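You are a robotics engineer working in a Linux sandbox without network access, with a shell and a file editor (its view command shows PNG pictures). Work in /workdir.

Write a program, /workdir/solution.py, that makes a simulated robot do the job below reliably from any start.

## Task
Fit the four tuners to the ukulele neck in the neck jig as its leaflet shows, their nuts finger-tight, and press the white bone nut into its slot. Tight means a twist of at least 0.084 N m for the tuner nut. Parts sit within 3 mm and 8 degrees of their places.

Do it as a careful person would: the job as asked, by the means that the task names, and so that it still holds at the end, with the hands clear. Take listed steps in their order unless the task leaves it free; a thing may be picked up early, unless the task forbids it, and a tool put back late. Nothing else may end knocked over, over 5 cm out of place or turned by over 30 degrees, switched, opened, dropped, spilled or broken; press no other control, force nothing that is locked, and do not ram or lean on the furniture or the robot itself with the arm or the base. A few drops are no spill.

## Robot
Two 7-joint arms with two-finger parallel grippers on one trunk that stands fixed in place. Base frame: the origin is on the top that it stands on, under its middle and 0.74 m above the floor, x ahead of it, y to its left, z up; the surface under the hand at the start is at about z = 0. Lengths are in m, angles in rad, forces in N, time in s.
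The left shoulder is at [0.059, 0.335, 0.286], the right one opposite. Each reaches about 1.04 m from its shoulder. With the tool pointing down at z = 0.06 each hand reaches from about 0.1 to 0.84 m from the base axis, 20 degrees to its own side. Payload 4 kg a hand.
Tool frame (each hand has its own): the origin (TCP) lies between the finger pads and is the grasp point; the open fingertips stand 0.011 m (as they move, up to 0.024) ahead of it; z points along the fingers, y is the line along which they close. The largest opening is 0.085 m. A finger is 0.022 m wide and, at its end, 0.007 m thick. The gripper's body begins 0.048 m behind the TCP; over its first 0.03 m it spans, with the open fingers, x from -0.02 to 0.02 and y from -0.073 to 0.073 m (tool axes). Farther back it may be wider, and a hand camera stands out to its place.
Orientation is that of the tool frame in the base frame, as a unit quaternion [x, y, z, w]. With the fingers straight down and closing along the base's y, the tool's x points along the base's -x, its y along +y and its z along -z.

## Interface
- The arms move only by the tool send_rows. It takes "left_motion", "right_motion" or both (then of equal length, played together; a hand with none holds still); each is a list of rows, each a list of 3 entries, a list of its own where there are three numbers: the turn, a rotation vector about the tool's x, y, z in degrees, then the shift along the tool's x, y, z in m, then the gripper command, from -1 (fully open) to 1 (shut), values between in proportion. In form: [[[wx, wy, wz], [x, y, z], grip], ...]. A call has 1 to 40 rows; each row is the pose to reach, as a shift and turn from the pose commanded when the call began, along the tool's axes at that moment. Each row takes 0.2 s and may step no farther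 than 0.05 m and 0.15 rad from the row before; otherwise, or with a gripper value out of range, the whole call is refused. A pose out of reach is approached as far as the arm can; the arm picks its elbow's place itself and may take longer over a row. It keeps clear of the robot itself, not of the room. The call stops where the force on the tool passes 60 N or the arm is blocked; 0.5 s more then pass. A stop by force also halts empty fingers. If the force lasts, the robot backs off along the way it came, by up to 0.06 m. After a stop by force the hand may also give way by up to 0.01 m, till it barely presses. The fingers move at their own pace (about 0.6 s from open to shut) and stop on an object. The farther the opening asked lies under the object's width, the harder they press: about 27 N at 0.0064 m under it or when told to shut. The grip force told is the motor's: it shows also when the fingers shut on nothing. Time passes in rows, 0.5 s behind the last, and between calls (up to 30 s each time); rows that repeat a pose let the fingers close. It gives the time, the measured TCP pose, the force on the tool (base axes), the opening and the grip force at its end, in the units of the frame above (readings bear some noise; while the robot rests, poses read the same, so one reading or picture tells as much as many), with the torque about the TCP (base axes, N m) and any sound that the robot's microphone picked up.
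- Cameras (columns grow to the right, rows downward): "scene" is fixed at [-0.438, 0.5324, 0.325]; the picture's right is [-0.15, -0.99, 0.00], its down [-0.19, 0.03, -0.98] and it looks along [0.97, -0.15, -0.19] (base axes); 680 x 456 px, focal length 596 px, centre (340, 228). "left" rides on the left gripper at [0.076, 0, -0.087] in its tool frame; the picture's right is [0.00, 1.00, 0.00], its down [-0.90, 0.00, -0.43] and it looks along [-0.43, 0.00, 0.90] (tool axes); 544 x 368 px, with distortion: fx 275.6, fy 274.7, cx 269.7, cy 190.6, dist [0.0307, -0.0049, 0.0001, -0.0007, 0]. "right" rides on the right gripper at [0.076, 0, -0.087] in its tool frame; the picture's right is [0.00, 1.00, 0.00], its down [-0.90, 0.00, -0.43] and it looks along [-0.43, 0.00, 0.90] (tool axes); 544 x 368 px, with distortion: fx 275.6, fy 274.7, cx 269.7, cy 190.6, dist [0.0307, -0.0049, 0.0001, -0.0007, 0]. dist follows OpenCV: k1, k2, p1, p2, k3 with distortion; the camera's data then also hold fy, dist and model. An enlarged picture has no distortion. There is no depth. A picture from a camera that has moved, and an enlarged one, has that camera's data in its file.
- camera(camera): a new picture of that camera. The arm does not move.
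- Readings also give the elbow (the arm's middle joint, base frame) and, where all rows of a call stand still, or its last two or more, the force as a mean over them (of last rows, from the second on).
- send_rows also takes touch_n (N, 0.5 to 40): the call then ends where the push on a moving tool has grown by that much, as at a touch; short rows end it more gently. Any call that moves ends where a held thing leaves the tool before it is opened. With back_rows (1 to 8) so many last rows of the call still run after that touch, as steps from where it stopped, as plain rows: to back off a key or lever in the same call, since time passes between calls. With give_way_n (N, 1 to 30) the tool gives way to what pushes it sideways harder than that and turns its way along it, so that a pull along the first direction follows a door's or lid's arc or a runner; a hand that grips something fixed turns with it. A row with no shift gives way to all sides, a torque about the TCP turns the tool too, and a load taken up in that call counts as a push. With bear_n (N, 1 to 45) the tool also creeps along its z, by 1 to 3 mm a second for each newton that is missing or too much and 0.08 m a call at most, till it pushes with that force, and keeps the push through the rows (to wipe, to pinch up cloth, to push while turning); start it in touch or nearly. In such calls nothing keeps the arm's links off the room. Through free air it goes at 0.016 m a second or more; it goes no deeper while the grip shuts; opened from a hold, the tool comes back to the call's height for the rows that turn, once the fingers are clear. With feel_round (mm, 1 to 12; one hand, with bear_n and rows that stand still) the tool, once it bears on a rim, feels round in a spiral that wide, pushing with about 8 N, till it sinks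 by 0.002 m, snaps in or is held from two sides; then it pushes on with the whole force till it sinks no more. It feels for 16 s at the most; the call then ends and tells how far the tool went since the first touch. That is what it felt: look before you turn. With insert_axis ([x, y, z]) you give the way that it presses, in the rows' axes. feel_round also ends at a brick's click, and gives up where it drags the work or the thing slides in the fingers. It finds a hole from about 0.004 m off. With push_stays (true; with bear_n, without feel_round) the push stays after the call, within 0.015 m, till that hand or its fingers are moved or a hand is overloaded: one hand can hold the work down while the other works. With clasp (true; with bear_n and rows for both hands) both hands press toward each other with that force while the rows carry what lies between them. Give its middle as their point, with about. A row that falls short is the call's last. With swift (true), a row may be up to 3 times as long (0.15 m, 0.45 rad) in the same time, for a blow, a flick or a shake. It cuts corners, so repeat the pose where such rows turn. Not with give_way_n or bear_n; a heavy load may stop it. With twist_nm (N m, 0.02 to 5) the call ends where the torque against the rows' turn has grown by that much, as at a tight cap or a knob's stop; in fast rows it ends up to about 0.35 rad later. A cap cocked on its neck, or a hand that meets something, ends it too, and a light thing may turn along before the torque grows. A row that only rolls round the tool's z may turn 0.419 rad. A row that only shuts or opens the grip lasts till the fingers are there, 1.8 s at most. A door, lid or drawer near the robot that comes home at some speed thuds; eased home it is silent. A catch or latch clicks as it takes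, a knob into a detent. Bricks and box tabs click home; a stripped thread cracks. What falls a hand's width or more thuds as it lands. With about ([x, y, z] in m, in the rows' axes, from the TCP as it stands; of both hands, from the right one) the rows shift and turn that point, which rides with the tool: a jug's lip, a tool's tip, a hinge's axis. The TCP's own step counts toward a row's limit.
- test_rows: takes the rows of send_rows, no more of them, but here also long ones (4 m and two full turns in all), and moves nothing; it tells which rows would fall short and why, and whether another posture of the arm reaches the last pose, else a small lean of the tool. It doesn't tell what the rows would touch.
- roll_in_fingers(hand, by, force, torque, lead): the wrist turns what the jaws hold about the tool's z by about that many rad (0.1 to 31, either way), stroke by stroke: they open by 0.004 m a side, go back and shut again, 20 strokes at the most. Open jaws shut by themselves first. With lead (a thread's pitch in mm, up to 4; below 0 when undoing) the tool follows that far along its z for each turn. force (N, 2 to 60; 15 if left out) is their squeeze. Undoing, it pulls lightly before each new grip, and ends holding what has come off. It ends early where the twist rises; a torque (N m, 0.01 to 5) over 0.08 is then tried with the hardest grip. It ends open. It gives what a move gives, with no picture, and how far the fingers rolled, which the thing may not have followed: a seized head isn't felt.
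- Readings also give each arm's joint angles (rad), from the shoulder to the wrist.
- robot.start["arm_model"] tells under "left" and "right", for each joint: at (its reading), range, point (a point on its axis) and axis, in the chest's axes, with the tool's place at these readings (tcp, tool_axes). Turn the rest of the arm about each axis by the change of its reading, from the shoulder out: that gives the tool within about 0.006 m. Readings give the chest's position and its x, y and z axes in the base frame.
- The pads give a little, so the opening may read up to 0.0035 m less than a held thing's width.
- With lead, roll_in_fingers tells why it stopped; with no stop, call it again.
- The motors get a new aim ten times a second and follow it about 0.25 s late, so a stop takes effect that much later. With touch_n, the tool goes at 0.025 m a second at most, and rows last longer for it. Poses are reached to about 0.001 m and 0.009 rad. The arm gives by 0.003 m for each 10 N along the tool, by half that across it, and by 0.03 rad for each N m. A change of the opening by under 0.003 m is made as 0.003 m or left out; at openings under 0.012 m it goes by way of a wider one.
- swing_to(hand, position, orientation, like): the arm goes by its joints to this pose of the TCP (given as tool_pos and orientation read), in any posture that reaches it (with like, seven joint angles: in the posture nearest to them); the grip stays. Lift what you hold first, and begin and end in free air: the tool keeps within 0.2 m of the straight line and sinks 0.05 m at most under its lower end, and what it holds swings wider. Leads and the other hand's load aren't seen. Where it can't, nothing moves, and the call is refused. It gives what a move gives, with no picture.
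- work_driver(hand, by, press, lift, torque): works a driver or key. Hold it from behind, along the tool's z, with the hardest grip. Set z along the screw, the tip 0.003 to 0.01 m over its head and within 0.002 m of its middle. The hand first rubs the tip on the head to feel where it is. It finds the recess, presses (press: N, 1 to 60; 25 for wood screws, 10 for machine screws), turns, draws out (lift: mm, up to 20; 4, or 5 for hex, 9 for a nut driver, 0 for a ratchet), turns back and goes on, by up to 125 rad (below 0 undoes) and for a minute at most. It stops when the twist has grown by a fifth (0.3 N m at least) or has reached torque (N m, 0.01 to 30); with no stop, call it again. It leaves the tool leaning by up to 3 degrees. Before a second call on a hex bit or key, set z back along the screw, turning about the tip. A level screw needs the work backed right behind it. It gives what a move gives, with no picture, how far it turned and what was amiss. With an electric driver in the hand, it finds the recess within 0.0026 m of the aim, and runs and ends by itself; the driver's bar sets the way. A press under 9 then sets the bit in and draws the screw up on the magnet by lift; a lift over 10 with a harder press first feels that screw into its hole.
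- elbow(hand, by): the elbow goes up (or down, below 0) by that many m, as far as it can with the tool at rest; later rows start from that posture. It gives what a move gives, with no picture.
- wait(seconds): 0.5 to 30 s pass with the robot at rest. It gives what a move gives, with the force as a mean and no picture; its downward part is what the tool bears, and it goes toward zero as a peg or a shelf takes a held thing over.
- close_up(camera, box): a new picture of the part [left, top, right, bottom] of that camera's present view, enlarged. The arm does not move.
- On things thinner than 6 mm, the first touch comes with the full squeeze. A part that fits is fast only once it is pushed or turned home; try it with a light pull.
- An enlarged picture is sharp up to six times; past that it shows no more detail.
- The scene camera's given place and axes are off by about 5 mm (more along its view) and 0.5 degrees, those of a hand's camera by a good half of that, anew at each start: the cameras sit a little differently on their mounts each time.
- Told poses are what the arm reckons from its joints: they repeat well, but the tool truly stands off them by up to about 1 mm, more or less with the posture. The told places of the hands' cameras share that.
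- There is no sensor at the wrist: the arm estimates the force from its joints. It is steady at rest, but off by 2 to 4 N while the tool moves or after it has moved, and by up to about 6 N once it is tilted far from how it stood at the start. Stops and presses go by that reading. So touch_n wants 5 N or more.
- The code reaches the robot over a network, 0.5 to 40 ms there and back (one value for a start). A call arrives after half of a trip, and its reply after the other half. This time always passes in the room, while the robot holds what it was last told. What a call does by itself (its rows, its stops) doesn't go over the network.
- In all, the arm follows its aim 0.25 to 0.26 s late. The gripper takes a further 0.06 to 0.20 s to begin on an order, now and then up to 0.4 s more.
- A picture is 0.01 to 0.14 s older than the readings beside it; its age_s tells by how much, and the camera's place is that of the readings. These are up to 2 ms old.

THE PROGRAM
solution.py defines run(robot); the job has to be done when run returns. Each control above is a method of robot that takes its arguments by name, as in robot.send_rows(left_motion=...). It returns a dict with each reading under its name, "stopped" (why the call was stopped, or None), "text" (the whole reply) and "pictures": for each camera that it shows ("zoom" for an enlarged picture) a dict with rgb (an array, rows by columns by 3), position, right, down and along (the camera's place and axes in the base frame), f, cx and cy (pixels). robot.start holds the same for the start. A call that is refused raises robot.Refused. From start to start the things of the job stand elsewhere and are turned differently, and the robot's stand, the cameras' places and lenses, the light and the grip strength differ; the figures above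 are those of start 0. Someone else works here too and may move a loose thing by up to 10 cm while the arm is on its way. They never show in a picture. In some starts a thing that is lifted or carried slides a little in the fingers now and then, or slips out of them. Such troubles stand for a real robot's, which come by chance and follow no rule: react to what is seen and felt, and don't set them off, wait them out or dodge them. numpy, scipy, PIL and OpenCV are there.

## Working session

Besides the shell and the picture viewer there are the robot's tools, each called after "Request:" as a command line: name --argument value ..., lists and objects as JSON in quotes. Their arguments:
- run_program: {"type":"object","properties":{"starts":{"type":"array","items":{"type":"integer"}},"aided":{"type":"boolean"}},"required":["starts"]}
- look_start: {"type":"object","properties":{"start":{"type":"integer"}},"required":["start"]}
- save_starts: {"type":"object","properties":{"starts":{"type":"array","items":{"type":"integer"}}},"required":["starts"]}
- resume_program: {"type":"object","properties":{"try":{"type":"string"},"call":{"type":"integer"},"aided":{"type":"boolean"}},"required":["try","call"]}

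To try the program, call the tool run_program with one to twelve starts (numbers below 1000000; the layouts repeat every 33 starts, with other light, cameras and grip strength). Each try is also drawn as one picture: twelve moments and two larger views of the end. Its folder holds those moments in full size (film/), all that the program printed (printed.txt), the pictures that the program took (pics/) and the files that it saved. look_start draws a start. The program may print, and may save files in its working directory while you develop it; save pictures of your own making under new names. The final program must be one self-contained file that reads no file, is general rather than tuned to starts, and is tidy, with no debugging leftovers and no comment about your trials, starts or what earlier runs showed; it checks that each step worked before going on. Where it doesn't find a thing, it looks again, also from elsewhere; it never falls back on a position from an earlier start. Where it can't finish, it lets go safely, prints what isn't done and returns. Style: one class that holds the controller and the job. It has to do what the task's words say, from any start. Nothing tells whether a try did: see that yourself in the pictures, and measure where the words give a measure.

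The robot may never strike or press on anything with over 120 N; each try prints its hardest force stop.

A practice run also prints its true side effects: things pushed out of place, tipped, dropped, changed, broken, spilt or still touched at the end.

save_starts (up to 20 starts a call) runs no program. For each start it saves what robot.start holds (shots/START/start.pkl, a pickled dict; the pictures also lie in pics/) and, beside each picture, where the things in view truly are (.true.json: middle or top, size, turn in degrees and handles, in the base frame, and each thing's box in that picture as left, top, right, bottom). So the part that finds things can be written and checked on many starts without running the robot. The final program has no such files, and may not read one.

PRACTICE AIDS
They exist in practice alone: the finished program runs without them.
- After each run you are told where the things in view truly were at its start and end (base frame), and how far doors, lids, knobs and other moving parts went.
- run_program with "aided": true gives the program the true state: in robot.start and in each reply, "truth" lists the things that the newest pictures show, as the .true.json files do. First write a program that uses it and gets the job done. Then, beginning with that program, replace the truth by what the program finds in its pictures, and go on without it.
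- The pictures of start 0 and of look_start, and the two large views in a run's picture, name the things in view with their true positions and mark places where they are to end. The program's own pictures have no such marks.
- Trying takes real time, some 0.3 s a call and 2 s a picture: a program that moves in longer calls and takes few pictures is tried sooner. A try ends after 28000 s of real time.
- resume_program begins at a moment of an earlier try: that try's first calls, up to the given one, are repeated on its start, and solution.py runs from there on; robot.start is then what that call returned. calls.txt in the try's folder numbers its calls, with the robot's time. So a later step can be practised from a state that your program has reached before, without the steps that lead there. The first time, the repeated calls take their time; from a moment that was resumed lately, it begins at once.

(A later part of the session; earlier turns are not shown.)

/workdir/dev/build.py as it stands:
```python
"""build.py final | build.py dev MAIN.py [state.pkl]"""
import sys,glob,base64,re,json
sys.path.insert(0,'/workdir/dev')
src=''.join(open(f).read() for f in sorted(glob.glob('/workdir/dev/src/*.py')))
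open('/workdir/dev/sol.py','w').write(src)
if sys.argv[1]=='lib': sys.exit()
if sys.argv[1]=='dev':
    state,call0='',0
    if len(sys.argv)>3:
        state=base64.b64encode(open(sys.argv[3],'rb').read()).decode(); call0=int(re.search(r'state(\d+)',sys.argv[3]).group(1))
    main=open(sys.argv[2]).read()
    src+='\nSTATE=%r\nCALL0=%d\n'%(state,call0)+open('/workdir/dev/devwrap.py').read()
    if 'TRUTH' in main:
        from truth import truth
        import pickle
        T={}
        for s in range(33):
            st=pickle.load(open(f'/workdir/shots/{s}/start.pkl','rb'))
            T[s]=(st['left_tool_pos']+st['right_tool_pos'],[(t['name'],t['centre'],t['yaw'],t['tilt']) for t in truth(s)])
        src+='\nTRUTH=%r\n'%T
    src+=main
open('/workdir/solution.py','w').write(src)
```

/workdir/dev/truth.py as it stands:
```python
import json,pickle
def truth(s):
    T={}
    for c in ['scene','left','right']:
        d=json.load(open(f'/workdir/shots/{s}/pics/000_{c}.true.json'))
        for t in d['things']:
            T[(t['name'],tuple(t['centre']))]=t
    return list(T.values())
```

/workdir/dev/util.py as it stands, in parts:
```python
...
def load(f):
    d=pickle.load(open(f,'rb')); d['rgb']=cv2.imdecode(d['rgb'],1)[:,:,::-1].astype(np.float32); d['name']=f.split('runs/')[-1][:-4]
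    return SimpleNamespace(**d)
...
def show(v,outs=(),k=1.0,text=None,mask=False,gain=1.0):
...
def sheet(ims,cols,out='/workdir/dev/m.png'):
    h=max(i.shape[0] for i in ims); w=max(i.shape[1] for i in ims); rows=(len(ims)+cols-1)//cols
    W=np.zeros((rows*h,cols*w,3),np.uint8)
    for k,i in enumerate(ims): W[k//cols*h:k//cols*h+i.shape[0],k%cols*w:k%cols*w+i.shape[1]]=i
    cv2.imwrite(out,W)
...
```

```bash
cd /workdir; cat dev/src/c_fetch.py dev/src/d_job.py
```

```text
    def note(self, name, pose, score):
        """Remember a loose thing, unless it is one that is in place or is not of this kit."""
        x, y = self.on_jig(pose[:3])[:2]
        if not (-0.47 < x < 0.4 and -0.32 < y < 0.42):
            return
        if any(part.name == name and gap(part.pose, pose) < 0.022 for part in self.fitted):
            return
        for thing in self.known + self.fitted:
            if thing.name == "neck" and name in ("tuner", "bone nut"):
                along, across = (pose[:3] - thing.pose[:3]) @ attitude(thing.pose)[:, :2]
                if 0.06 < along < 0.32 and abs(across) < 0.03:
                    return
        twins = [t for t in self.known if t.name == name and gap(t.pose, pose) < (0.3 if name == "neck" else 0.014)]
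        if all(score >= twin.score - 0.05 for twin in twins):
            self.forget(*twins)
            self.known.append(SimpleNamespace(name=name, pose=pose, score=score))

    def forget(self, *things):
        self.known = [thing for thing in self.known if not any(thing is gone for gone in things)]

    def note_all(self, view, centre, radius):
        """Remember every loose part that a picture shows round centre."""
        centre = centre * [1, 1, 0]
        for name, part in KINDS.items():
            if name == "washer":
                found = [(1.0, pose) for pose in brass_spots(view, centre + 0.012 * UP, radius)]
            else:
                big = name == "neck"
                found = search(view, part.outline, part.material, centre, radius,
                               np.arange(0, part.period - 0.01, np.radians(6 if big else 12)),
                               0.0025 if big else 0.0012, 1 if big else 6)
            for score, pose in found:
                if score > part.score:
                    self.note(name, pose, score)

    def look_further(self):
        """Look over the next strip of the table."""
        x, y, side = LOOKOUTS[self.lookouts % len(LOOKOUTS)]
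        self.lookouts += 1
        ways = []
        for hand, turned, lean in itertools.product(HANDS, (0, 1), (0, 0.15, -0.15, 0.3)):
            axes = tool_down(self.jig[3] + np.pi * (side + turned), lean)
            eye = spot(self.jig, x, y, 0) - 0.39 * axes @ turn([0, -0.14, 0])[:, 2]
            ways.append(SimpleNamespace(hand=hand, poses=[(eye - axes @ self.mount[hand][0], axes)],
                                        cost=6 * abs(lean) + 2 * turned * (y != 0)))
        way = self.easiest(ways)
        if way and self.travel(way.hand, *way.poses[0]):
            for left in (0, 0.47):
                view = self.snap(way.hand, left, 0, left + 0.53, 0.53)
                self.note_all(view, unproject(view, np.array(view.size) / 2, 0), 0.24)

    def candidates(self, name):
        for _ in range(len(LOOKOUTS) + 1):
            things = [thing for thing in self.known if thing.name == name]
            if things:
                return things
            self.look_further()
        raise RuntimeError(f"no {name} was found")

    def pinpoint(self, hand, thing):
        """Measure a thing from the hand above it; false if it isn't there."""
        part = KINDS[thing.name]
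        if thing.name == "washer":
            return self.pinpoint_washer(hand, thing)
        big = thing.name == "neck"
        view = self.look(hand, spot(thing.pose, 30 * big, 0, 8), 0.11 if big else 0.055)
        score, pose = search(view, part.outline, part.material, thing.pose, 0.025,
                             thing.pose[3] + np.arange(0, part.period - 0.01, np.radians(4)),
                             0.0012 if big else 0.0006)[0]
        if score < part.score:
            return False
        thing.pose, _ = fit_pose([view], part.outline, pose, [0.001, 0.001, 1e-6, 0.05], part.material, (4, 3, 2))
        return True

    def pinpoint_washer(self, hand, thing):
        position, axes = self.aim[hand]
        views = [self.look(hand, thing.pose[:3], 0.04)]
        spots = brass_spots(views[0], thing.pose[:3], 0.03)
        if not spots:
            return False
        rough = min(spots, key=lambda pose: gap(pose, thing.pose))
        for side in sorted((-0.05, 0.05), key=lambda s: self.strain(hand, position + s * axes[:, 1], axes))[:1]:
            self.move(hand, position + side * axes[:, 1])
            views.append(self.look(hand, rough[:3], 0.04))
            if self.rack is None:
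                self.find_rack(self.look(hand, rough[:3], 0.13), rough)
            self.move(hand, position)
        thing.pose, share = fit_washer(views, rough)
        return share > 0.5

    def find_rack(self, view, near):
        score, pose = search(view, RACK, PINE, near[:3] * [1, 1, 0], 0.09, np.radians(np.arange(0, 180, 2)), 0.001)[0]
        if score > 0.6:
            self.rack = fit_pose([view], RACK, pose, [0.002, 0.002, 1e-6, 0.03], PINE)[0]

    # ------------------------------------------------------------ taking things

    def obstacles(self, thing):
        """Points on the upper edges of all that lies round a thing."""
        outlines = [placed(JIG, self.jig)]
        if self.rack is not None:
            outlines.append(placed(RACK_RIBS, self.rack))
        for other in self.known + self.fitted:
            if other is not thing:
                outlines.append(placed(NECK if other.name == "neck" else KINDS[other.name].outline, other.pose))
        points = np.vstack(outlines)[:, :3]
        return points[gap(points.T, spot(thing.pose, *KINDS[thing.name].hold / MM)) < 0.06]

    def grasps(self, thing, seat):
        """The ways to take a thing and then to bring it to its seat."""
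        part, pose = KINDS[thing.name], thing.pose
        points, tilt = self.obstacles(thing), turn_of(attitude(pose) @ turn(-pose[3] * UP))
        hold = pose[:3] + turn(pose[3] * UP) @ part.hold
        turns, slides = part.turns, (0,)
        if thing.name == "washer":
            slides = (0, 0.003, -0.003, 0.006, -0.006)
            hold[2] -= 0.0015 * self.is_raised(pose)
            if np.linalg.norm(tilt) > LEANING:
                turns = bearing(tilt) + np.radians([90, 80, 100, 270, 260, 280])
        for turned, slide in itertools.product(turns, slides):
            level = tool_down(pose[3] + turned)
            tips = hold + slide * level[:, 0]
            cost = crowding(points, tips, level, part.width) + 150 * abs(slide)
            for lean, cant in LEANS if thing.name != "washer" else LEANS[:3]:
                axes = tool_down(pose[3] + turned, lean)
                raised = tips + UP * (0.011 * abs(lean) + (part.width / 2 + 0.007) * abs(cant))
                grasp = raised - axes[:, 2] * fingertip(part.width)
                held = SimpleNamespace(name=thing.name, offset=(pose[:3] - grasp) @ axes,
                                       axes=axes.T @ turn(pose[3] * UP))
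                axes = axes @ turn([cant, 0, 0])
                grasp = raised - axes[:, 2] * fingertip(part.width)
                for hand in HANDS:
                    poses = [(grasp, axes), self.tool_for(hand, held, seat)]
                    yield SimpleNamespace(hand=hand, thing=thing, held=held, grasp=(grasp, axes),
                                          poses=[(above(p), a) for p, a in poses] + poses,
                                          cost=cost + 40 * abs(lean) + 90 * abs(cant))

    def is_raised(self, pose):
        return 0.009 < pose[2] < 0.02 and self.rack is not None and gap(pose, self.rack) < 0.09

    def tool_for(self, hand, held, seat):
        """The tool's pose that puts the held part at seat; round parts may have any turn."""
        axes = attitude(seat) @ held.axes.T
        if held.name in ("washer", "nut"):
            yaw = bearing(seat[:3] - self.shoulder[hand]) + np.pi if held.__dict__.get("yaw") is None else held.yaw
            axes = turn(UP * wrap(yaw - bearing(-axes[:, 0]))) @ axes
        return seat[:3] - axes @ held.offset, axes

    def holds(self, hand, name):
        return abs(self.width(hand) - KINDS[name].width + 0.001) < 0.003

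    def fetch(self, name, seat):
        """Pick up a part that can go to seat; gives the hand and how it holds the part."""
        measured = None
        for _ in range(12):
            things = [measured] if measured else self.candidates(name)
            way = self.easiest([way for thing in things for way in self.grasps(thing, seat)])
            if way is None:
                self.forget(*things)
                measured = None
                continue
            hand, thing, (position, axes) = way.hand, way.thing, way.poses[0]
            if hand not in self.jig_for:
                self.calibrate(hand)
            tcp, tool = self.aim[hand]
            close = gap(tcp, position) < 0.025 and np.linalg.norm(turn_of(tool @ axes.T)) < 0.3
            if measured and close:
                self.forget(thing)
                if self.grasp(way):
                    return hand, way.held
                measured = None
                self.note_all(self.snap(hand, 0, 0, 1, 1), thing.pose[:3], 0.15)
                continue
            self.fingers(hand, 0.07)
            measured = thing if self.travel(hand, position, axes) and self.pinpoint(hand, thing) else None
            if not measured:
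                self.forget(thing)
                self.move(hand, self.aim[hand][0] + 0.06 * UP)
                self.note_all(self.snap(hand, 0, 0, 1, 1), thing.pose[:3], 0.15)
        raise RuntimeError(f"no {name} could be picked up")

    def grasp(self, way):
        hand, name, (position, axes) = way.hand, way.thing.name, way.grasp
        self.spread(hand, KINDS[name].width + (0.016 if name == "neck" else 0.009))
        self.move(hand, above(position) - 0.005 * UP, axes)
        flat = name == "washer" and not self.is_raised(way.thing.pose)
        self.move(hand, position - 0.002 * UP * flat, step=0.004, touch_n=TOUCH)
        if self.pose(hand)[0][2] < position[2] + 0.002:
            self.fingers(hand, 0)
            if self.holds(hand, name):
                way.held.offset = way.held.offset + (position - self.pose(hand)[0]) @ axes * [1, 0, 1]
                self.rise(hand, step=0.015)
                if self.holds(hand, name):
                    return True
            self.fingers(hand, KINDS[name].width + 0.009)
        self.rise(hand)
        return False

    def measure_held(self, view, held):
        """Correct how the part sits in the fingers by a picture of it; gives the share seen."""
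        part = KINDS[held.name]

        def pose(values):
            return held.offset + values[:3], turn(values[3:]) @ held.axes

        def shape(values, v):
            offset, axes = pose(values)
            edges = carried(part.outline, v.tcp + v.tool @ offset, v.tool @ axes)
            return silhouette(edges, v.tool @ axes[:, 2], 2 * MM, v) if held.name == "washer" else edges

        values, share = fit([view], shape, np.zeros(6), [0.001, 0.0003, 0.0003, 0.002, 0.005, 0.01],
                            part.material, (16, 8, 4, 2))
        held.offset, held.axes = pose(values)
        return share

    # ------------------------------------------------------------ the job

    def seat(self, x, y, z, turned=0.0, hand=None):
        jig = self.jig_for.get(hand, self.jig)
        return np.r_[spot(jig, x, y, z), jig[3] + turned]

    def fit_tuner(self, x, y):
        turned = np.copysign(np.pi / 2, y)
        hand, held = self.fetch("tuner", self.seat(x, y, 12, turned))
        position, axes = self.tool_for(hand, held, self.seat(x, y, 12, turned, hand))
        self.travel(hand, above(position), axes)
        self.move(hand, position + 0.016 * UP, axes, step=0.02)
        view = self.look(hand, spot(self.jig, x, y, 32), 0.048)
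        share = self.measure_held(view, held)
        jig, seen = fit_pose([view], PLATE, self.jig_for[hand], [0.001, 0.001, 1e-4, 0.01], PLY)
        seat = np.r_[spot(jig, x, y, 12), jig[3] + turned]
        position, axes = self.tool_for(hand, held, seat)
        log("held", share, held.offset, turn_of(held.axes), "plate", seen, jig - self.jig_for[hand], "goal", position)
        self.move(hand, position + 0.007 * UP, axes)
        self.move(hand, position - 0.003 * UP, step=0.002, touch_n=TOUCH)
        short = self.pose(hand)[0][2] - position[2]
        log("short", short, self.pose(hand)[0] - position)
        if short > 0.0015:
            self.play(hand, [self.aim[hand]] * 2, bear_n=8, feel_round=2)
            log("felt", self.pose(hand)[0] - position)
        self.fingers(hand, 0.028)
        self.rise(hand)
        self.fitted.append(SimpleNamespace(name="tuner", pose=seat))
        self.look(hand, spot(self.jig, x, y, 32), 0.06)
```

Request:
run_program --starts '[28,6,0]'

```text
start 28: the program ran to its end; ended at 230 s after 91 calls; force stops 0; side effects: none; picture: runs/009_start28/film.png
truly, at the start (base frame, m): ukulele neck middle [0.436, 0.234, 0.011], turned -88.0 degrees; ukulele tuner middle [0.1, -0.091, 0.021], turned -70.0 degrees; brass tuner washer middle [0.4, -0.042, 0.015], turned -93.0 degrees; ukulele tuner middle [0.118, -0.025, 0.021], turned -128.0 degrees; brass tuner washer middle [0.4, -0.08, 0.015], turned -90.0 degrees; ukulele tuner middle [0.267, -0.242, 0.021], turned 49.0 degrees; brass tuner washer middle [0.395, -0.118, 0.015], turned -94.0 degrees; ukulele tuner middle [0.342, -0.048, 0.021], turned -153.0 degrees; brass tuner washer middle [0.411, -0.158, 0.013], turned -74.0 degrees;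 tuner nut middle [0.446, -0.159, 0.003], turned -29.0 degrees; tuner nut middle [0.237, -0.051, 0.003], turned 94.0 degrees; tuner nut middle [0.21, -0.258, 0.003], turned 41.0 degrees; tuner nut middle [0.222, 0.064, 0.003], turned 131.0 degrees; white bone nut middle [0.117, 0.053, 0.005], turned -49.0 degrees; tuner leaflet middle [0.609, 0.095, 0.133], turned -86.0 degrees; maple spacer middle [0.362, -0.35, 0.016], turned -90.0 degrees
truly, at the end (base frame, m): ukulele neck middle [0.436, 0.234, 0.011], turned -88.0 degrees; ukulele tuner middle [0.352, 0.115, 0.033], turned -89.0 degrees; brass tuner washer middle [0.4, -0.042, 0.015], turned -93.0 degrees; ukulele tuner middle [0.288, 0.114, 0.033], turned 90.0 degrees; brass tuner washer middle [0.4, -0.08, 0.015], turned -90.0 degrees; ukulele tuner middle [0.288, 0.066, 0.033], turned 92.0 degrees; brass tuner washer middle [0.395, -0.118, 0.015], turned -94.0 degrees; ukulele tuner middle [0.352, 0.066, 0.033], turned -92.0 degrees; brass tuner washer middle [0.411, -0.158, 0.013], turned -74.0 degrees; tuner nut middle [0.446, -0.159, 0.003], turned -29.0 degrees; tuner nut middle [0.237, -0.051, 0.003], turned 94.0 degrees; tuner nut middle [0.21, -0.258, 0.003], turned 41.0 degrees; tuner nut middle [0.222, 0.064, 0.003], turned 131.0 degrees; white bone nut middle [0.117, 0.053, 0.005], turned -49.0 degrees; tuner leaflet middle [0.609, 0.095, 0.133], turned -86.0 degrees

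start 6: the program ran to its end; ended at 224 s after 91 calls; force stops 0; side effects: none; picture: runs/009_start6/film.png
truly, at the start (base frame, m): ukulele neck middle [0.43, 0.148, 0.011], turned -86.0 degrees; ukulele tuner middle [0.052, -0.115, 0.021], turned 119.0 degrees; brass tuner washer middle [0.409, -0.137, 0.013], turned -76.0 degrees; ukulele tuner middle [0.431, -0.072, 0.021], turned -98.0 degrees; brass tuner washer middle [0.397, -0.181, 0.015], turned -86.0 degrees; ukulele tuner middle [0.225, -0.011, 0.021], turned -142.0 degrees; brass tuner washer middle [0.4, -0.22, 0.015], turned -90.0 degrees; ukulele tuner middle [0.306, -0.223, 0.021], turned 134.0 degrees; brass tuner washer middle [0.405, -0.272, 0.007], turned -94.0 degrees; tuner nut middle [0.231, -0.18, 0.003], turned 28.0 degrees; tuner nut middle [0.488, -0.093, 0.003], turned -125.0 degrees; tuner nut middle [0.442, -0.329, 0.003], turned 154.0 degrees; tuner nut middle [0.132, -0.038, 0.003], turned 57.0 degrees; white bone nut middle [0.054, -0.166, 0.005], turned 41.0 degrees; tuner leaflet middle [0.629, 0.01, 0.133], turned -90.0 degrees; maple spacer middle [0.362, -0.45, 0.016], turned -90.0 degrees
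truly, at the end (base frame, m): ukulele neck middle [0.43, 0.148, 0.011], turned -86.0 degrees; ukulele tuner middle [0.288, 0.014, 0.033], turned 90.0 degrees; brass tuner washer middle [0.409, -0.137, 0.013], turned -76.0 degrees; ukulele tuner middle [0.288, -0.034, 0.033], turned 91.0 degrees; brass tuner washer middle [0.397, -0.181, 0.015], turned -86.0 degrees; ukulele tuner middle [0.352, 0.014, 0.033], turned -92.0 degrees; brass tuner washer middle [0.4, -0.22, 0.015], turned -90.0 degrees; ukulele tuner middle [0.352, -0.034, 0.033], turned -91.0 degrees; brass tuner washer middle [0.405, -0.272, 0.007], turned -94.0 degrees; tuner nut middle [0.231, -0.18, 0.003], turned 28.0 degrees; tuner nut middle [0.488, -0.093, 0.003], turned -125.0 degrees; tuner nut middle [0.442, -0.329, 0.003], turned 154.0 degrees; tuner nut middle [0.132, -0.038, 0.003], turned 57.0 degrees; white bone nut middle [0.054, -0.166, 0.005], turned 41.0 degrees; tuner leaflet middle [0.629, 0.01, 0.133], turned -90.0 degrees; pickup base plate middle [0.341, -0.613, 0.024], turned -90.0 degrees

start 0: the program ran to its end; ended at 226 s after 103 calls; force stops 0; side effects: none; picture: runs/009_start0/film.png
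truly, at the start (base frame, m): ukulele neck middle [0.828, 0.492, 0.011], turned -130.0 degrees; ukulele tuner middle [0.408, 0.496, 0.021], turned -157.0 degrees; brass tuner washer middle [0.573, 0.29, 0.015], turned -135.0 degrees; ukulele tuner middle [0.539, 0.58, 0.021], turned -62.0 degrees; brass tuner washer middle [0.553, 0.258, 0.013], turned -125.0 degrees; ukulele tuner middle [0.336, 0.366, 0.021], turned 160.0 degrees; brass tuner washer middle [0.522, 0.228, 0.015], turned -132.0 degrees; ukulele tuner middle [0.528, 0.325, 0.021], turned 117.0 degrees; brass tuner washer middle [0.488, 0.205, 0.015], turned -135.0 degrees; tuner nut middle [0.442, 0.296, 0.003], turned -120.0 degrees; tuner nut middle [0.282, 0.336, 0.003], turned 85.0 degrees; tuner nut middle [0.646, 0.339, 0.003], turned -153.0 degrees; tuner nut middle [0.47, 0.335, 0.003], turned 112.0 degrees; white bone nut middle [0.456, 0.535, 0.005], turned -44.0 degrees; pickup leaflet middle [0.409, -0.197, 0.133], turned -135.0 degrees; cream slug coil middle [0.343, 0.025, 0.006], turned -135.0 degrees
truly, at the end (base frame, m): ukulele neck middle [0.828, 0.492, 0.011], turned -130.0 degrees; ukulele tuner middle [0.613, 0.398, 0.033], turned -137.0 degrees; brass tuner washer middle [0.573, 0.29, 0.015], turned -135.0 degrees; ukulele tuner middle [0.648, 0.432, 0.033], turned -135.0 degrees; brass tuner washer middle [0.553, 0.258, 0.013], turned -125.0 degrees; ukulele tuner middle [0.569, 0.444, 0.033], turned 43.0 degrees; brass tuner washer middle [0.522, 0.228, 0.015], turned -132.0 degrees; ukulele tuner middle [0.602, 0.478, 0.033], turned 45.0 degrees; brass tuner washer middle [0.488, 0.205, 0.015], turned -135.0 degrees; tuner nut middle [0.442, 0.296, 0.003], turned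 -120.0 degrees; tuner nut middle [0.282, 0.336, 0.003], turned 85.0 degrees; tuner nut middle [0.646, 0.339, 0.003], turned -153.0 degrees; tuner nut middle [0.47, 0.335, 0.003], turned 112.0 degrees; white bone nut middle [0.456, 0.535, 0.005], turned -44.0 degrees; tuner leaflet middle [0.863, 0.279, 0.133], turned -138.0 degrees; pickup leaflet middle [0.409, -0.197, 0.133], turned -135.0 degrees
```

```bash
cd /workdir; cut -c1-260 runs/009_start6/log.txt | sed -n 20,200p
```

```text
#19 picture v0019_look_further
known [('tuner', 0.87, [0.218, -0.005]), ('nut', 0.98, [0.133, -0.041]), ('tuner', 0.8, [0.421, -0.07]), ('neck', 0.97, [0.44, 0.025])]
#20 t46.1 swing l n0  p[0.3217, -0.1776, 0.294] F[-0.1, -0.4, -2.0] T w0.0852 f0 q[1.1, 0.66, 0.01, 0.96, -0.01, 1.52, -2.66] 
#21 picture v0021_look_further
#22 picture v0022_look_further
known [('tuner', 0.87, [0.218, -0.005]), ('nut', 0.98, [0.133, -0.041]), ('neck', 0.97, [0.44, 0.025]), ('tuner', 0.91, [0.314, -0.216]), ('tuner', 0.83, [0.062, -0.112]), ('nut', 0.93, [0.231, -0.184]), ('bone nut', 0.88, [0.054, -0.17]), ('tuner', 0.91, [0.4
#23 t51.2 swing l n0  p[0.3221, -0.2797, 0.2878] F[-0.5, -0.2, 0.3] T w0.0852 f0 q[1.1, 0.69, 0.01, 0.97, -0.15, 1.22, -2.64] 
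#24 picture v0024_look_further
#25 picture v0025_look_further
known [('tuner', 0.87, [0.218, -0.005]), ('nut', 0.98, [0.133, -0.041]), ('neck', 0.97, [0.44, 0.025]), ('tuner', 0.91, [0.314, -0.216]), ('tuner', 0.83, [0.062, -0.112]), ('nut', 0.93, [0.231, -0.184]), ('bone nut', 0.88, [0.054, -0.17]), ('tuner', 0.91, [0.4
== state 25 surveyed
#26 t55.6 send_ l n1  p[0.322, -0.2796, 0.2889] F[-0.9, -0.2, -0.1] T w0.0704 f0 q[1.1, 0.69, 0.01, 0.97, -0.15, 1.22, -2.64] 
#27 t58.3 swing l n0  p[0.3142, -0.2156, 0.0916] F[-1.2, -0.5, 1.9] T w0.0704 f0 q[1.14, 0.89, 0.01, 1.18, -0.01, 1.08, -1.96] 
#28 picture v0028_pinpoint
pinpoint tuner True [ 0.3139 -0.216   0.      3.9794] [ 0.3151 -0.2154  0.      3.9494]
grasp left tuner cost 0.0 [ 0.3151 -0.2154  0.028 ] z axis [ 0.  0. -1.]
#29 t59.7 send_ l n1  p[0.3148, -0.2158, 0.0869] F[-0.8, 0.5, 1.4] T w0.0313 f0 q[1.13, 0.9, 0.0, 1.18, -0.0, 1.07, -1.94] 
#30 t63.2 send_ l n15 {'touch_n': 7.0} p[0.3147, -0.2153, 0.0275] F[0.3, -1.3, 2.5] T[0.2, 0.21, 0.05] w0.0313 f0 q[1.13, 0.98, 0.01, 1.22, -0.01, 0.95, -1.94] 
#31 t64.5 send_ l n1  p[0.3146, -0.2153, 0.0276] F[0.2, -1.3, 2.8] T w0.0219 f31 q[1.13, 0.98, 0.01, 1.22, -0.01, 0.95, -1.94] 
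#32 t66.0 send_ l n5  p[0.3149, -0.2156, 0.0927] F[0.2, -1.1, -1.0] T w0.0219 f31 q[1.14, 0.88, 0.01, 1.18, -0.01, 1.07, -1.93] 
grasped True
#33 t78.7 swing l n0  p[0.3414, -0.0354, 0.0916] F[0.0, -0.1, -0.4] T w0.0219 f30 q[0.91, 0.62, 0.0, 1.76, 0.0, 0.76, 2.22] 
#34 t79.6 send_ l n2  p[0.3414, -0.0348, 0.0557] F[0.2, -1.0, -1.3] T w0.0219 f31 q[0.91, 0.69, -0.01, 1.79, 0.01, 0.67, 2.22] 
#35 picture v0035_fit_tuner
held 0.5419204839132742 [-0.001  -0.0008  0.0275] [ 0.0116  3.1404 -0.0008] plate 0.8641409599653783 [ 0.0002  0.0013  0.0001 -0.0072] goal [ 0.3405 -0.0335  0.0396]
#36 t80.4 send_ l n1  p[0.3407, -0.0339, 0.0461] F[0.0, -0.2, -0.1] T w0.0219 f31 q[0.9, 0.7, -0.01, 1.8, 0.02, 0.64, 2.22] 
#37 t81.9 send_ l n5 {'touch_n': 7.0} p[0.3407, -0.0339, 0.043] F[0.3, -0.5, 0.5] T[0.13, 0.16, -0.16] w0.0219 f31 q[0.9, 0.71, -0.02, 1.8, 0.02, 0.64, 2.22] stopped in row 5 (left hand): the force on the tool changed by as much as was asked; the commanded pos
short 0.003403574362365956 [ 0.0002 -0.0004  0.0034]
#38 t99.0 send_ l n2 {'bear_n': 8, 'feel_round': 2} p[0.341, -0.0344, 0.0402] F[-2.9, 1.8, 8.7] T[0.02, 0.23, 0.0] w0.0219 f31 q[0.86, 0.72, -0.07, 1.8, 0.07, 0.62, 2.19] the left tool went since the first touch: [0.0005, -0.0005, -0.0031]
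felt [ 0.0005 -0.0009  0.0006]
#39 t100.8 send_ l n1  p[0.3409, -0.0344, 0.0402] F[0.9, 0.7, -0.7] T w0.0281 f0 q[0.86, 0.72, -0.07, 1.8, 0.07, 0.63, 2.19] 
#40 t101.7 send_ l n2  p[0.3422, -0.0342, 0.0882] F[-0.2, 0.2, -1.3] T w0.0281 f0 q[0.85, 0.63, -0.09, 1.77, 0.07, 0.75, 2.18] 
#41 picture v0041_fit_tuner
== state 41 tuner
#42 t102.9 send_ l n1  p[0.3422, -0.0342, 0.0883] F[-0.2, 0.2, -1.2] T w0.0704 f0 q[0.85, 0.63, -0.09, 1.77, 0.07, 0.75, 2.18] 
#43 t103.6 send_ l n1  p[0.3419, -0.0337, 0.0924] F[-0.4, 0.3, -1.1] T w0.0704 f0 q[0.84, 0.62, -0.09, 1.76, 0.07, 0.76, 2.18] 
#44 t105.2 swing l n0  p[0.4186, -0.0713, 0.0918] F[-1.3, 0.5, -0.3] T w0.0704 f0 q[0.83, 0.76, -0.01, 1.47, 0.01, 0.92, 2.5] 
#45 picture v0045_pinpoint
pinpoint tuner True [ 0.4186 -0.0714  0.      6.0737] [ 0.4214 -0.0719  0.      6.1521]
grasp left tuner cost 0.0 [ 0.4214 -0.0719  0.028 ] z axis [ 0.  0. -1.]
#46 t106.7 send_ l n1  p[0.4216, -0.0717, 0.0869] F[-0.3, 0.5, -0.4] T w0.0313 f0 q[0.84, 0.77, 0.0, 1.46, -0.0, 0.91, 2.44] 
#47 t110.2 send_ l n15 {'touch_n': 7.0} p[0.4211, -0.0718, 0.0281] F[0.4, -0.7, 1.7] T[0.15, 0.22, -0.03] w0.0313 f0 q[0.83, 0.86, -0.01, 1.5, 0.01, 0.78, 2.43] 
#48 t111.1 send_ l n1  p[0.4211, -0.0719, 0.0282] F[0.4, -0.9, 1.8] T w0.0219 f31 q[0.83, 0.86, -0.01, 1.5, 0.01, 0.78, 2.43] 
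#49 t112.6 send_ l n5  p[0.4212, -0.0719, 0.0922] F[0.9, -0.1, -2.9] T w0.0219 f31 q[0.83, 0.76, -0.0, 1.46, 0.0, 0.92, 2.44] 
grasped True
#50 t123.2 swing l n0  p[0.3016, -0.0359, 0.0922] F[0.3, -0.1, -1.2] T w0.0219 f31 q[0.99, 0.58, 0.01, 1.84, -0.01, 0.72, -0.98] 
#51 t124.1 send_ l n2  p[0.3013, -0.0357, 0.0557] F[0.4, 0.8, 0.7] T w0.0219 f31 q[0.99, 0.65, 0.01, 1.87, -0.01, 0.62, -0.98] 
#52 picture v0052_fit_tuner
held 0.5842056147752308 [0.0009 0.0004 0.0283] [-0.0296  3.1413  0.0007] plate 0.658367325932924 [-0.0005  0.0007  0.0001 -0.0012] goal [ 0.3    -0.0346  0.0404]
#53 t124.8 send_ l n1  p[0.2996, -0.0345, 0.0476] F[0.5, 0.8, 0.6] T w0.0219 f30 q[1.0, 0.66, 0.02, 1.88, -0.02, 0.6, -0.99] 
#54 t126.5 send_ l n6 {'touch_n': 7.0} p[0.2999, -0.0346, 0.0437] F[-0.2, 0.3, 2.3] T[-0.09, 0.23, -0.01] w0.0219 f31 q[1.0, 0.67, 0.02, 1.88, -0.02, 0.59, -0.99] stopped in row 6 (left hand): the force on the tool changed by as much as was asked; the commande
short 0.0033113406459075734 [-0.0001 -0.      0.0033]
#55 t143.6 send_ l n2 {'bear_n': 8, 'feel_round': 2} p[0.2989, -0.0349, 0.0399] F[0.7, 0.6, 6.7] T[0.1, 0.16, -0.19] w0.0219 f31 q[1.0, 0.68, 0.02, 1.89, -0.02, 0.56, -0.99] the left tool went since the first touch: [-0.001, 0.0001, -0.0035]
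felt [-0.0011 -0.0003 -0.0005]
#56 t145.4 send_ l n1  p[0.2989, -0.035, 0.0399] F[-0.4, -0.5, -0.9] T w0.0281 f0 q[1.0, 0.68, 0.02, 1.89, -0.02, 0.56, -0.99] 
#57 t146.3 send_ l n2  p[0.297, -0.0344, 0.0882] F[-0.7, -0.2, -2.8] T w0.0281 f0 q[1.01, 0.58, 0.02, 1.86, -0.02, 0.7, -0.99] 
#58 picture v0058_fit_tuner
== state 58 tuner
#59 t147.9 send_ l n1  p[0.2968, -0.0345, 0.0878] F[-0.7, -0.2, -2.7] T w0.0704 f0 q[1.01, 0.58, 0.02, 1.86, -0.02, 0.7, -0.99] 
#60 t148.6 send_ l n1  p[0.2967, -0.0344, 0.092] F[0.1, -0.2, -2.6] T w0.0704 f0 q[1.01, 0.57, 0.02, 1.86, -0.02, 0.71, -0.99] 
#61 t151.4 swing l n0  p[0.2179, -0.0047, 0.0917] F[-0.5, -0.2, -0.4] T w0.0704 f0 q[1.12, 0.47, -0.01, 2.07, 0.01, 0.6, -0.3] 
#62 picture v0062_pinpoint
pinpoint tuner True [ 0.2177 -0.0046  0.      5.4454] [ 0.2198 -0.0034  0.     11.6482]
grasp left tuner cost 0.0 [ 0.2198 -0.0034  0.028 ] z axis [ 0.  0. -1.]
#63 t152.9 send_ l n1  p[0.2196, -0.0035, 0.087] F[-1.0, 0.0, -0.1] T w0.0316 f0 q[1.1, 0.48, -0.04, 2.07, 0.03, 0.58, -0.23] 
#64 t156.4 send_ l n15 {'touch_n': 7.0} p[0.2196, -0.0039, 0.0279] F[0.1, 0.1, 0.2] T[-0.03, 0.08, -0.13] w0.0316 f0 q[1.1, 0.63, -0.03, 2.11, 0.04, 0.4, -0.24] 
#65 t157.5 send_ l n1  p[0.2196, -0.0039, 0.0279] F[0.1, 0.0, 0.4] T w0.0219 f31 q[1.1, 0.63, -0.03, 2.11, 0.04, 0.4, -0.24] 
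#66 t159.0 send_ l n5  p[0.2194, -0.0032, 0.0924] F[-0.5, -1.0, -3.3] T w0.0219 f31 q[1.09, 0.47, -0.04, 2.07, 0.04, 0.6, -0.24] 
grasped True
#67 t161.5 swing l n0  p[0.3419, 0.013, 0.0924] F[-2.6, -1.9, -0.6] T w0.0219 f31 q[0.84, 0.56, 0.0, 1.89, -0.01, 0.69, -0.84] 
#68 t162.4 send_ l n2  p[0.3413, 0.0125, 0.0554] F[-0.3, 0.0, 1.2] T w0.0219 f31 q[0.85, 0.63, 0.01, 1.92, -0.01, 0.6, -0.84] 
#69 picture v0069_fit_tuner
held 0.5970936991194137 [-0.0016  0.0004  0.0279] [-3.1413  0.0207  0.0023] plate 0.5953317873813915 [ 0.0002  0.0001 -0.0001 -0.0026] goal [0.3431 0.0131 0.0398]
#70 t163.1 send_ l n1  p[0.3431, 0.0133, 0.0471] F[-0.2, -0.8, -0.4] T w0.0219 f31 q[0.84, 0.65, 0.0, 1.92, -0.01, 0.58, -0.82] 
#71 t164.7 send_ l n6 {'touch_n': 7.0} p[0.3432, 0.013, 0.0433] F[0.1, -0.7, 0.6] T[0.1, 0.27, -0.06] w0.0219 f31 q[0.84, 0.66, 0.0, 1.92, -0.01, 0.57, -0.82] stopped in row 5 (left hand): the force on the tool changed by as much as was asked; the commanded po
short 0.00352677740820425 [ 0.0001 -0.0001  0.0035]
#72 t181.8 send_ l n2 {'bear_n': 8, 'feel_round': 2} p[0.3421, 0.0135, 0.0399] F[0.2, -0.4, 5.7] T[-0.09, 0.09, -0.06] w0.0219 f31 q[0.85, 0.66, 0.01, 1.93, -0.0, 0.54, -0.82] the left tool went since the first touch: [-0.0013, 0.0005, -0.0035]
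felt [-0.001   0.0004  0.0001]
#73 t183.1 send_ l n1  p[0.3417, 0.0135, 0.0398] F[-0.6, -0.2, -0.3] T w0.0281 f0 q[0.85, 0.66, 0.01, 1.93, -0.0, 0.54, -0.82] 
#74 t184.0 send_ l n2  p[0.3411, 0.0156, 0.0892] F[0.2, -0.7, -1.3] T w0.0281 f0 q[0.85, 0.56, 0.02, 1.91, -0.01, 0.67, -0.83] 
#75 picture v0075_fit_tuner
== state 75 tuner
#76 t185.1 send_ l n1  p[0.3412, 0.0152, 0.0887] F[1.2, -0.6, -0.4] T w0.0704 f0 q[0.85, 0.56, 0.01, 1.9, -0.01, 0.68, -0.82] 
#77 t189.7 swing l n0  p[0.0618, -0.1117, 0.0919] F[3.2, -0.3, -0.2] T w0.0704 f0 q[1.58, 0.59, 0.03, 1.83, -0.02, 0.73, -2.17] 
#78 picture v0078_pinpoint
pinpoint tuner True [ 0.0619 -0.1116  0.      3.7699] [ 0.0638 -0.1106  0.      9.9043]
grasp left tuner cost 0.0 [ 0.0638 -0.1106  0.028 ] z axis [ 0.  0. -1.]
#79 t190.9 send_ l n2  p[0.0637, -0.1103, 0.0864] F[-0.4, 0.0, 1.2] T w0.0313 f0 q[1.55, 0.6, -0.01, 1.84, 0.01, 0.71, -2.05] 
#80 t194.4 send_ l n15 {'touch_n': 7.0} p[0.064, -0.1111, 0.0282] F[0.9, 0.4, 2.2] T[0.01, 0.32, -0.06] w0.0313 f0 q[1.56, 0.71, -0.0, 1.87, 0.0, 0.56, -2.05] 
#81 t195.3 send_ l n1  p[0.064, -0.1111, 0.0281] F[1.0, 0.6, 2.2] T w0.0219 f31 q[1.56, 0.71, -0.0, 1.87, 0.0, 0.56, -2.05] 
#82 t196.8 send_ l n5  p[0.0635, -0.1111, 0.0919] F[0.6, 0.0, -1.1] T w0.0219 f31 q[1.54, 0.59, -0.03, 1.83, 0.02, 0.73, -2.06] 
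grasped True
#83 t200.8 swing l n0  p[0.3011, 0.0124, 0.0916] F[-2.4, -0.7, -0.3] T w0.0219 f31 q[0.91, 0.52, -0.01, 1.97, 0.0, 0.65, -0.93] 
#84 t201.8 send_ l n2  p[0.3007, 0.013, 0.0562] F[1.0, -0.1, -0.8] T w0.0219 f31 q[0.91, 0.59, -0.01, 2.0, 0.0, 0.54, -0.92] 
#85 picture v0085_fit_tuner
held 0.6472670367318006 [-0.0011  0.0004  0.0281] [ 0.0373 -3.1409 -0.0006] plate 0.4429557932462052 [-0.0002  0.0003  0.0001  0.004 ] goal [0.3019 0.0131 0.0402]
#86 t202.6 send_ l n1  p[0.302, 0.0127, 0.0474] F[0.1, 0.6, 0.5] T w0.0219 f31 q[0.92, 0.62, 0.0, 2.0, -0.0, 0.53, -0.94] 
#87 t204.2 send_ l n6 {'touch_n': 7.0} p[0.3017, 0.0128, 0.0435] F[0.6, 0.9, 1.4] T[-0.1, 0.28, -0.08] w0.0219 f30 q[0.92, 0.62, 0.0, 2.0, -0.0, 0.52, -0.94] stopped in row 5 (left hand): the force on the tool changed by as much as was asked; the commanded pos
short 0.0033128191601943732 [-0.0002 -0.0003  0.0033]
#88 t221.5 send_ l n2 {'bear_n': 8, 'feel_round': 2} p[0.3011, 0.013, 0.0401] F[3.2, 1.7, 8.7] T[-0.1, 0.35, -0.15] w0.0219 f31 q[0.93, 0.63, 0.01, 2.02, 0.0, 0.48, -0.93] the left tool went since the first touch: [-0.0009, 0.0001, -0.0035]
felt [-0.0008 -0.0001 -0.0001]
#89 t222.8 send_ l n1  p[0.3011, 0.013, 0.04] F[0.8, 0.5, 0.0] T w0.0281 f0 q[0.93, 0.63, 0.01, 2.02, 0.0, 0.48, -0.93] 
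#90 t223.8 send_ l n2  p[0.2992, 0.0136, 0.0885] F[1.3, -0.1, -1.2] T w0.0281 f0 q[0.95, 0.52, 0.02, 1.98, 0.0, 0.64, -0.95] 
#91 picture v0091_fit_tuner
== state 91 tuner
```

```bash
cd /workdir; grep -hE "^(held|short|felt|pinpoint|known|grasp|==)" runs/009_start28/log.txt runs/009_start0/log.txt | cut -c1-260
```

```text
known [('neck', 0.97, [0.437, 0.109]), ('nut', 0.96, [0.221, 0.062]), ('bone nut', 0.96, [0.117, 0.052])]
known [('neck', 0.97, [0.437, 0.109]), ('tuner', 0.9, [0.335, -0.038]), ('washer', 1.0, [0.41, -0.16]), ('washer', 1.0, [0.395, -0.119]), ('washer', 1.0, [0.4, -0.081]), ('washer', 1.0, [0.401, -0.043]), ('nut', 0.82, [0.446, -0.161]), ('tuner', 0.92, [0.108, 
known [('neck', 0.97, [0.437, 0.109]), ('tuner', 0.9, [0.335, -0.038]), ('washer', 1.0, [0.41, -0.16]), ('washer', 1.0, [0.395, -0.119]), ('washer', 1.0, [0.4, -0.081]), ('washer', 1.0, [0.401, -0.043]), ('tuner', 0.92, [0.108, -0.019]), ('tuner', 0.88, [0.088
== state 25 surveyed
pinpoint tuner True [ 0.3354 -0.0384  0.      5.236 ] [ 0.3369 -0.0389  0.     11.4636]
grasp left tuner cost 0.0 [ 0.3369 -0.0389  0.028 ] z axis [ 0.  0. -1.]
grasped True
held 0.5357736235444043 [-0.0019 -0.0004  0.0283] [ 3.1414 -0.0248 -0.0003] plate 0.6834247442011956 [ 0.0004  0.      0.     -0.0015] goal [0.3423 0.0641 0.0403]
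short 0.0034623542552235237 [ 0.0001 -0.0001  0.0035]
felt [ 0.0006  0.0021 -0.0001]
== state 41 tuner
pinpoint tuner True [ 0.2761 -0.249   0.      2.5133] [ 0.2759 -0.2517 -0.      8.682 ]
grasp left tuner cost 0.0 [ 0.2759 -0.2517  0.028 ] z axis [ 0.  0. -1.]
grasped True
held 0.5726485635711447 [-0.0012 -0.0004  0.0279] [ 0.0455 -3.1394 -0.0001] plate 0.6449166217331934 [ 0.      0.      0.     -0.0018] goal [0.3013 0.0644 0.0399]
short 0.003588797876462123 [ 0.0003 -0.      0.0036]
felt [0.0002 0.0023 0.0001]
== state 58 tuner
pinpoint tuner True [ 0.0879 -0.0966  0.      0.4189] [ 0.089  -0.0971  0.      6.6583]
grasp left tuner cost 0.0 [ 0.089  -0.0971  0.028 ] z axis [ 0.  0. -1.]
grasped True
held 0.5440034040392449 [ 0.0005 -0.0004  0.0278] [ 3.1414 -0.0309  0.0024] plate 0.529782537492922 [-0.0002 -0.0001  0.0001 -0.0017] goal [0.3396 0.1121 0.0399]
short 0.0034131288837773027 [ 0.0003 -0.0001  0.0034]
felt [-0.0004  0.002   0.    ]
== state 75 tuner
pinpoint tuner True [ 0.1083 -0.0186  0.      5.6549] [ 0.1093 -0.0192  0.     11.8851]
grasp left tuner cost 0.0 [ 0.1093 -0.0192  0.028 ] z axis [ 0.  0. -1.]
grasped True
held 0.5467192916458377 [-0.0023 -0.0006  0.0277] [ 3.1412 -0.025   0.0012] plate 0.4310625650071812 [-0.0001 -0.0002  0.     -0.0009] goal [0.298  0.1132 0.0397]
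short 0.003686146429161506 [-0.0002  0.0003  0.0037]
felt [0.     0.0013 0.0003]
== state 91 tuner
known [('tuner', 0.89, [0.534, 0.573]), ('bone nut', 0.94, [0.462, 0.537]), ('neck', 0.97, [0.749, 0.393]), ('nut', 0.96, [0.645, 0.335])]
known [('tuner', 0.89, [0.534, 0.573]), ('neck', 0.97, [0.749, 0.393]), ('tuner', 0.89, [0.41, 0.506]), ('tuner', 0.8, [0.343, 0.377]), ('nut', 0.97, [0.442, 0.295]), ('nut', 0.94, [0.47, 0.332]), ('bone nut', 0.94, [0.463, 0.531]), ('tuner', 0.96, [0.539, 0.3
known [('tuner', 0.89, [0.534, 0.573]), ('neck', 0.97, [0.749, 0.393]), ('tuner', 0.89, [0.41, 0.506]), ('nut', 0.97, [0.442, 0.295]), ('nut', 0.94, [0.47, 0.332]), ('bone nut', 0.94, [0.463, 0.531]), ('tuner', 0.96, [0.539, 0.325]), ('washer', 1.0, [0.521, 0.
== state 31 surveyed
pinpoint tuner False [0.4105 0.5057 0.     5.0265] [0.4105 0.5057 0.     5.0265]
pinpoint tuner True [0.3301 0.5009 0.     5.0265] [0.3305 0.4978 0.     5.0473]
grasp left tuner cost 0.0 [0.3305 0.4978 0.028 ] z axis [ 0.  0. -1.]
grasped True
held 0.6149552845557197 [-0.0001 -0.001   0.028 ] [-0.0214  3.1404 -0.001 ] plate 0.8139690078446119 [ 0.001  -0.0006  0.0001  0.0004] goal [0.6082 0.4073 0.0401]
short 0.0034868268273593184 [0.0005 0.0002 0.0035]
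felt [-0.0013 -0.0016 -0.    ]
== state 52 tuner
pinpoint tuner True [0.3459 0.3731 0.     4.3982] [ 0.3422  0.3751  0.     10.6169]
grasp left tuner cost 0.0 [0.3422 0.3751 0.028 ] z axis [ 0.  0. -1.]
grasped True
held 0.6103023659461536 [-0.0001 -0.001   0.0284] [ 0.01   -3.14    0.0009] plate 0.7113142531963831 [-0.0001 -0.0002 -0.0001 -0.0001] goal [0.5783 0.4352 0.0402]
short 0.0038537787488751724 [0.0005 0.0002 0.0039]
felt [-0.0011  0.001   0.0002]
== state 69 tuner
pinpoint tuner True [0.5305 0.5705 0.     0.4189] [0.5306 0.5726 0.     0.4792]
grasp left tuner cost 0.0 [0.5306 0.5726 0.028 ] z axis [ 0.  0. -1.]
grasped True
held 0.6010892788338669 [-0.0021  0.0003  0.028 ] [-3.1414  0.0143  0.0021] plate 0.5731078740323403 [-0.0006  0.0017  0.0001  0.0012] goal [0.6424 0.4406 0.0401]
short 0.0032846227922894503 [0.0006 0.0001 0.0033]
felt [-0.0019 -0.0016 -0.    ]
== state 86 tuner
pinpoint tuner True [0.5394 0.325  0.     3.5605] [0.5405 0.3292 0.     3.5709]
grasp left tuner cost 0.0 [0.5405 0.3292 0.028 ] z axis [ 0.  0. -1.]
grasped True
held 0.5360509035336721 [-0.002  -0.001   0.0282] [ 0.0096 -3.1402  0.001 ] plate 0.5165355787349782 [-0.0013  0.0002  0.0001  0.0028] goal [0.6131 0.4673 0.0403]
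short 0.0033050558285555864 [ 0.0004 -0.0002  0.0033]
felt [-0.001   0.0021 -0.0002]
== state 103 tuner
```

```bash
cd /workdir; cat > dev/t1.py <<'EOF'
from util import *
ims=[]
for run,vs in (('009_start28',None),('009_start6',None)):
    fs=sorted(glob.glob(f'/workdir/runs/{run}/v*_fit_tuner.pkl'))
    for f in fs[0:4:2]:
        v=load(f); ims.append(show(v,k=1.0,gain=1.2)); print(v.size,v.f)
sheet(ims,2)
EOF
cd dev; python3 t1.py
```

```text
(544, 371) 505.1
(544, 371) 503.4
(544, 371) 532.4
(544, 371) 531.9
```

View /workdir/dev/m.png

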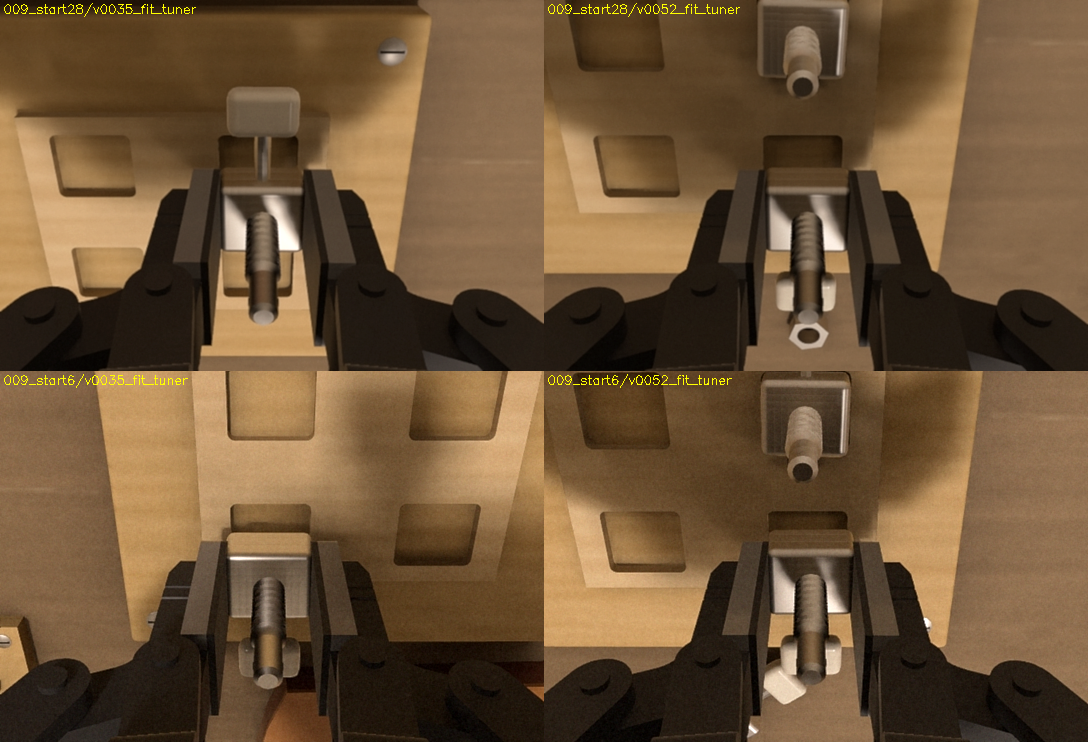

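```bash
cd /workdir; grep -E "^#(37|38|54|55) " runs/009_start6/log.txt; grep -h "touch_n" runs/00[4-8]*/log.txt runs/00[4-8]*/printed.txt | head -10 | cut -c1-400
```

```text
#37 t81.9 send_ l n5 {'touch_n': 7.0} p[0.3407, -0.0339, 0.043] F[0.3, -0.5, 0.5] T[0.13, 0.16, -0.16] w0.0219 f31 q[0.9, 0.71, -0.02, 1.8, 0.02, 0.64, 2.22] stopped in row 5 (left hand): the force on the tool changed by as much as was asked; the commanded pose now lies on the row's line, as far along as the tool got
#38 t99.0 send_ l n2 {'bear_n': 8, 'feel_round': 2} p[0.341, -0.0344, 0.0402] F[-2.9, 1.8, 8.7] T[0.02, 0.23, 0.0] w0.0219 f31 q[0.86, 0.72, -0.07, 1.8, 0.07, 0.62, 2.19] the left tool went since the first touch: [0.0005, -0.0005, -0.0031]
#54 t126.5 send_ l n6 {'touch_n': 7.0} p[0.2999, -0.0346, 0.0437] F[-0.2, 0.3, 2.3] T[-0.09, 0.23, -0.01] w0.0219 f31 q[1.0, 0.67, 0.02, 1.88, -0.02, 0.59, -0.99] stopped in row 6 (left hand): the force on the tool changed by as much as was asked; the commanded pose now lies on the row's line, as far along as the tool got
#55 t143.6 send_ l n2 {'bear_n': 8, 'feel_round': 2} p[0.2989, -0.0349, 0.0399] F[0.7, 0.6, 6.7] T[0.1, 0.16, -0.19] w0.0219 f31 q[1.0, 0.68, 0.02, 1.89, -0.02, 0.56, -0.99] the left tool went since the first touch: [-0.001, 0.0001, -0.0035]
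```

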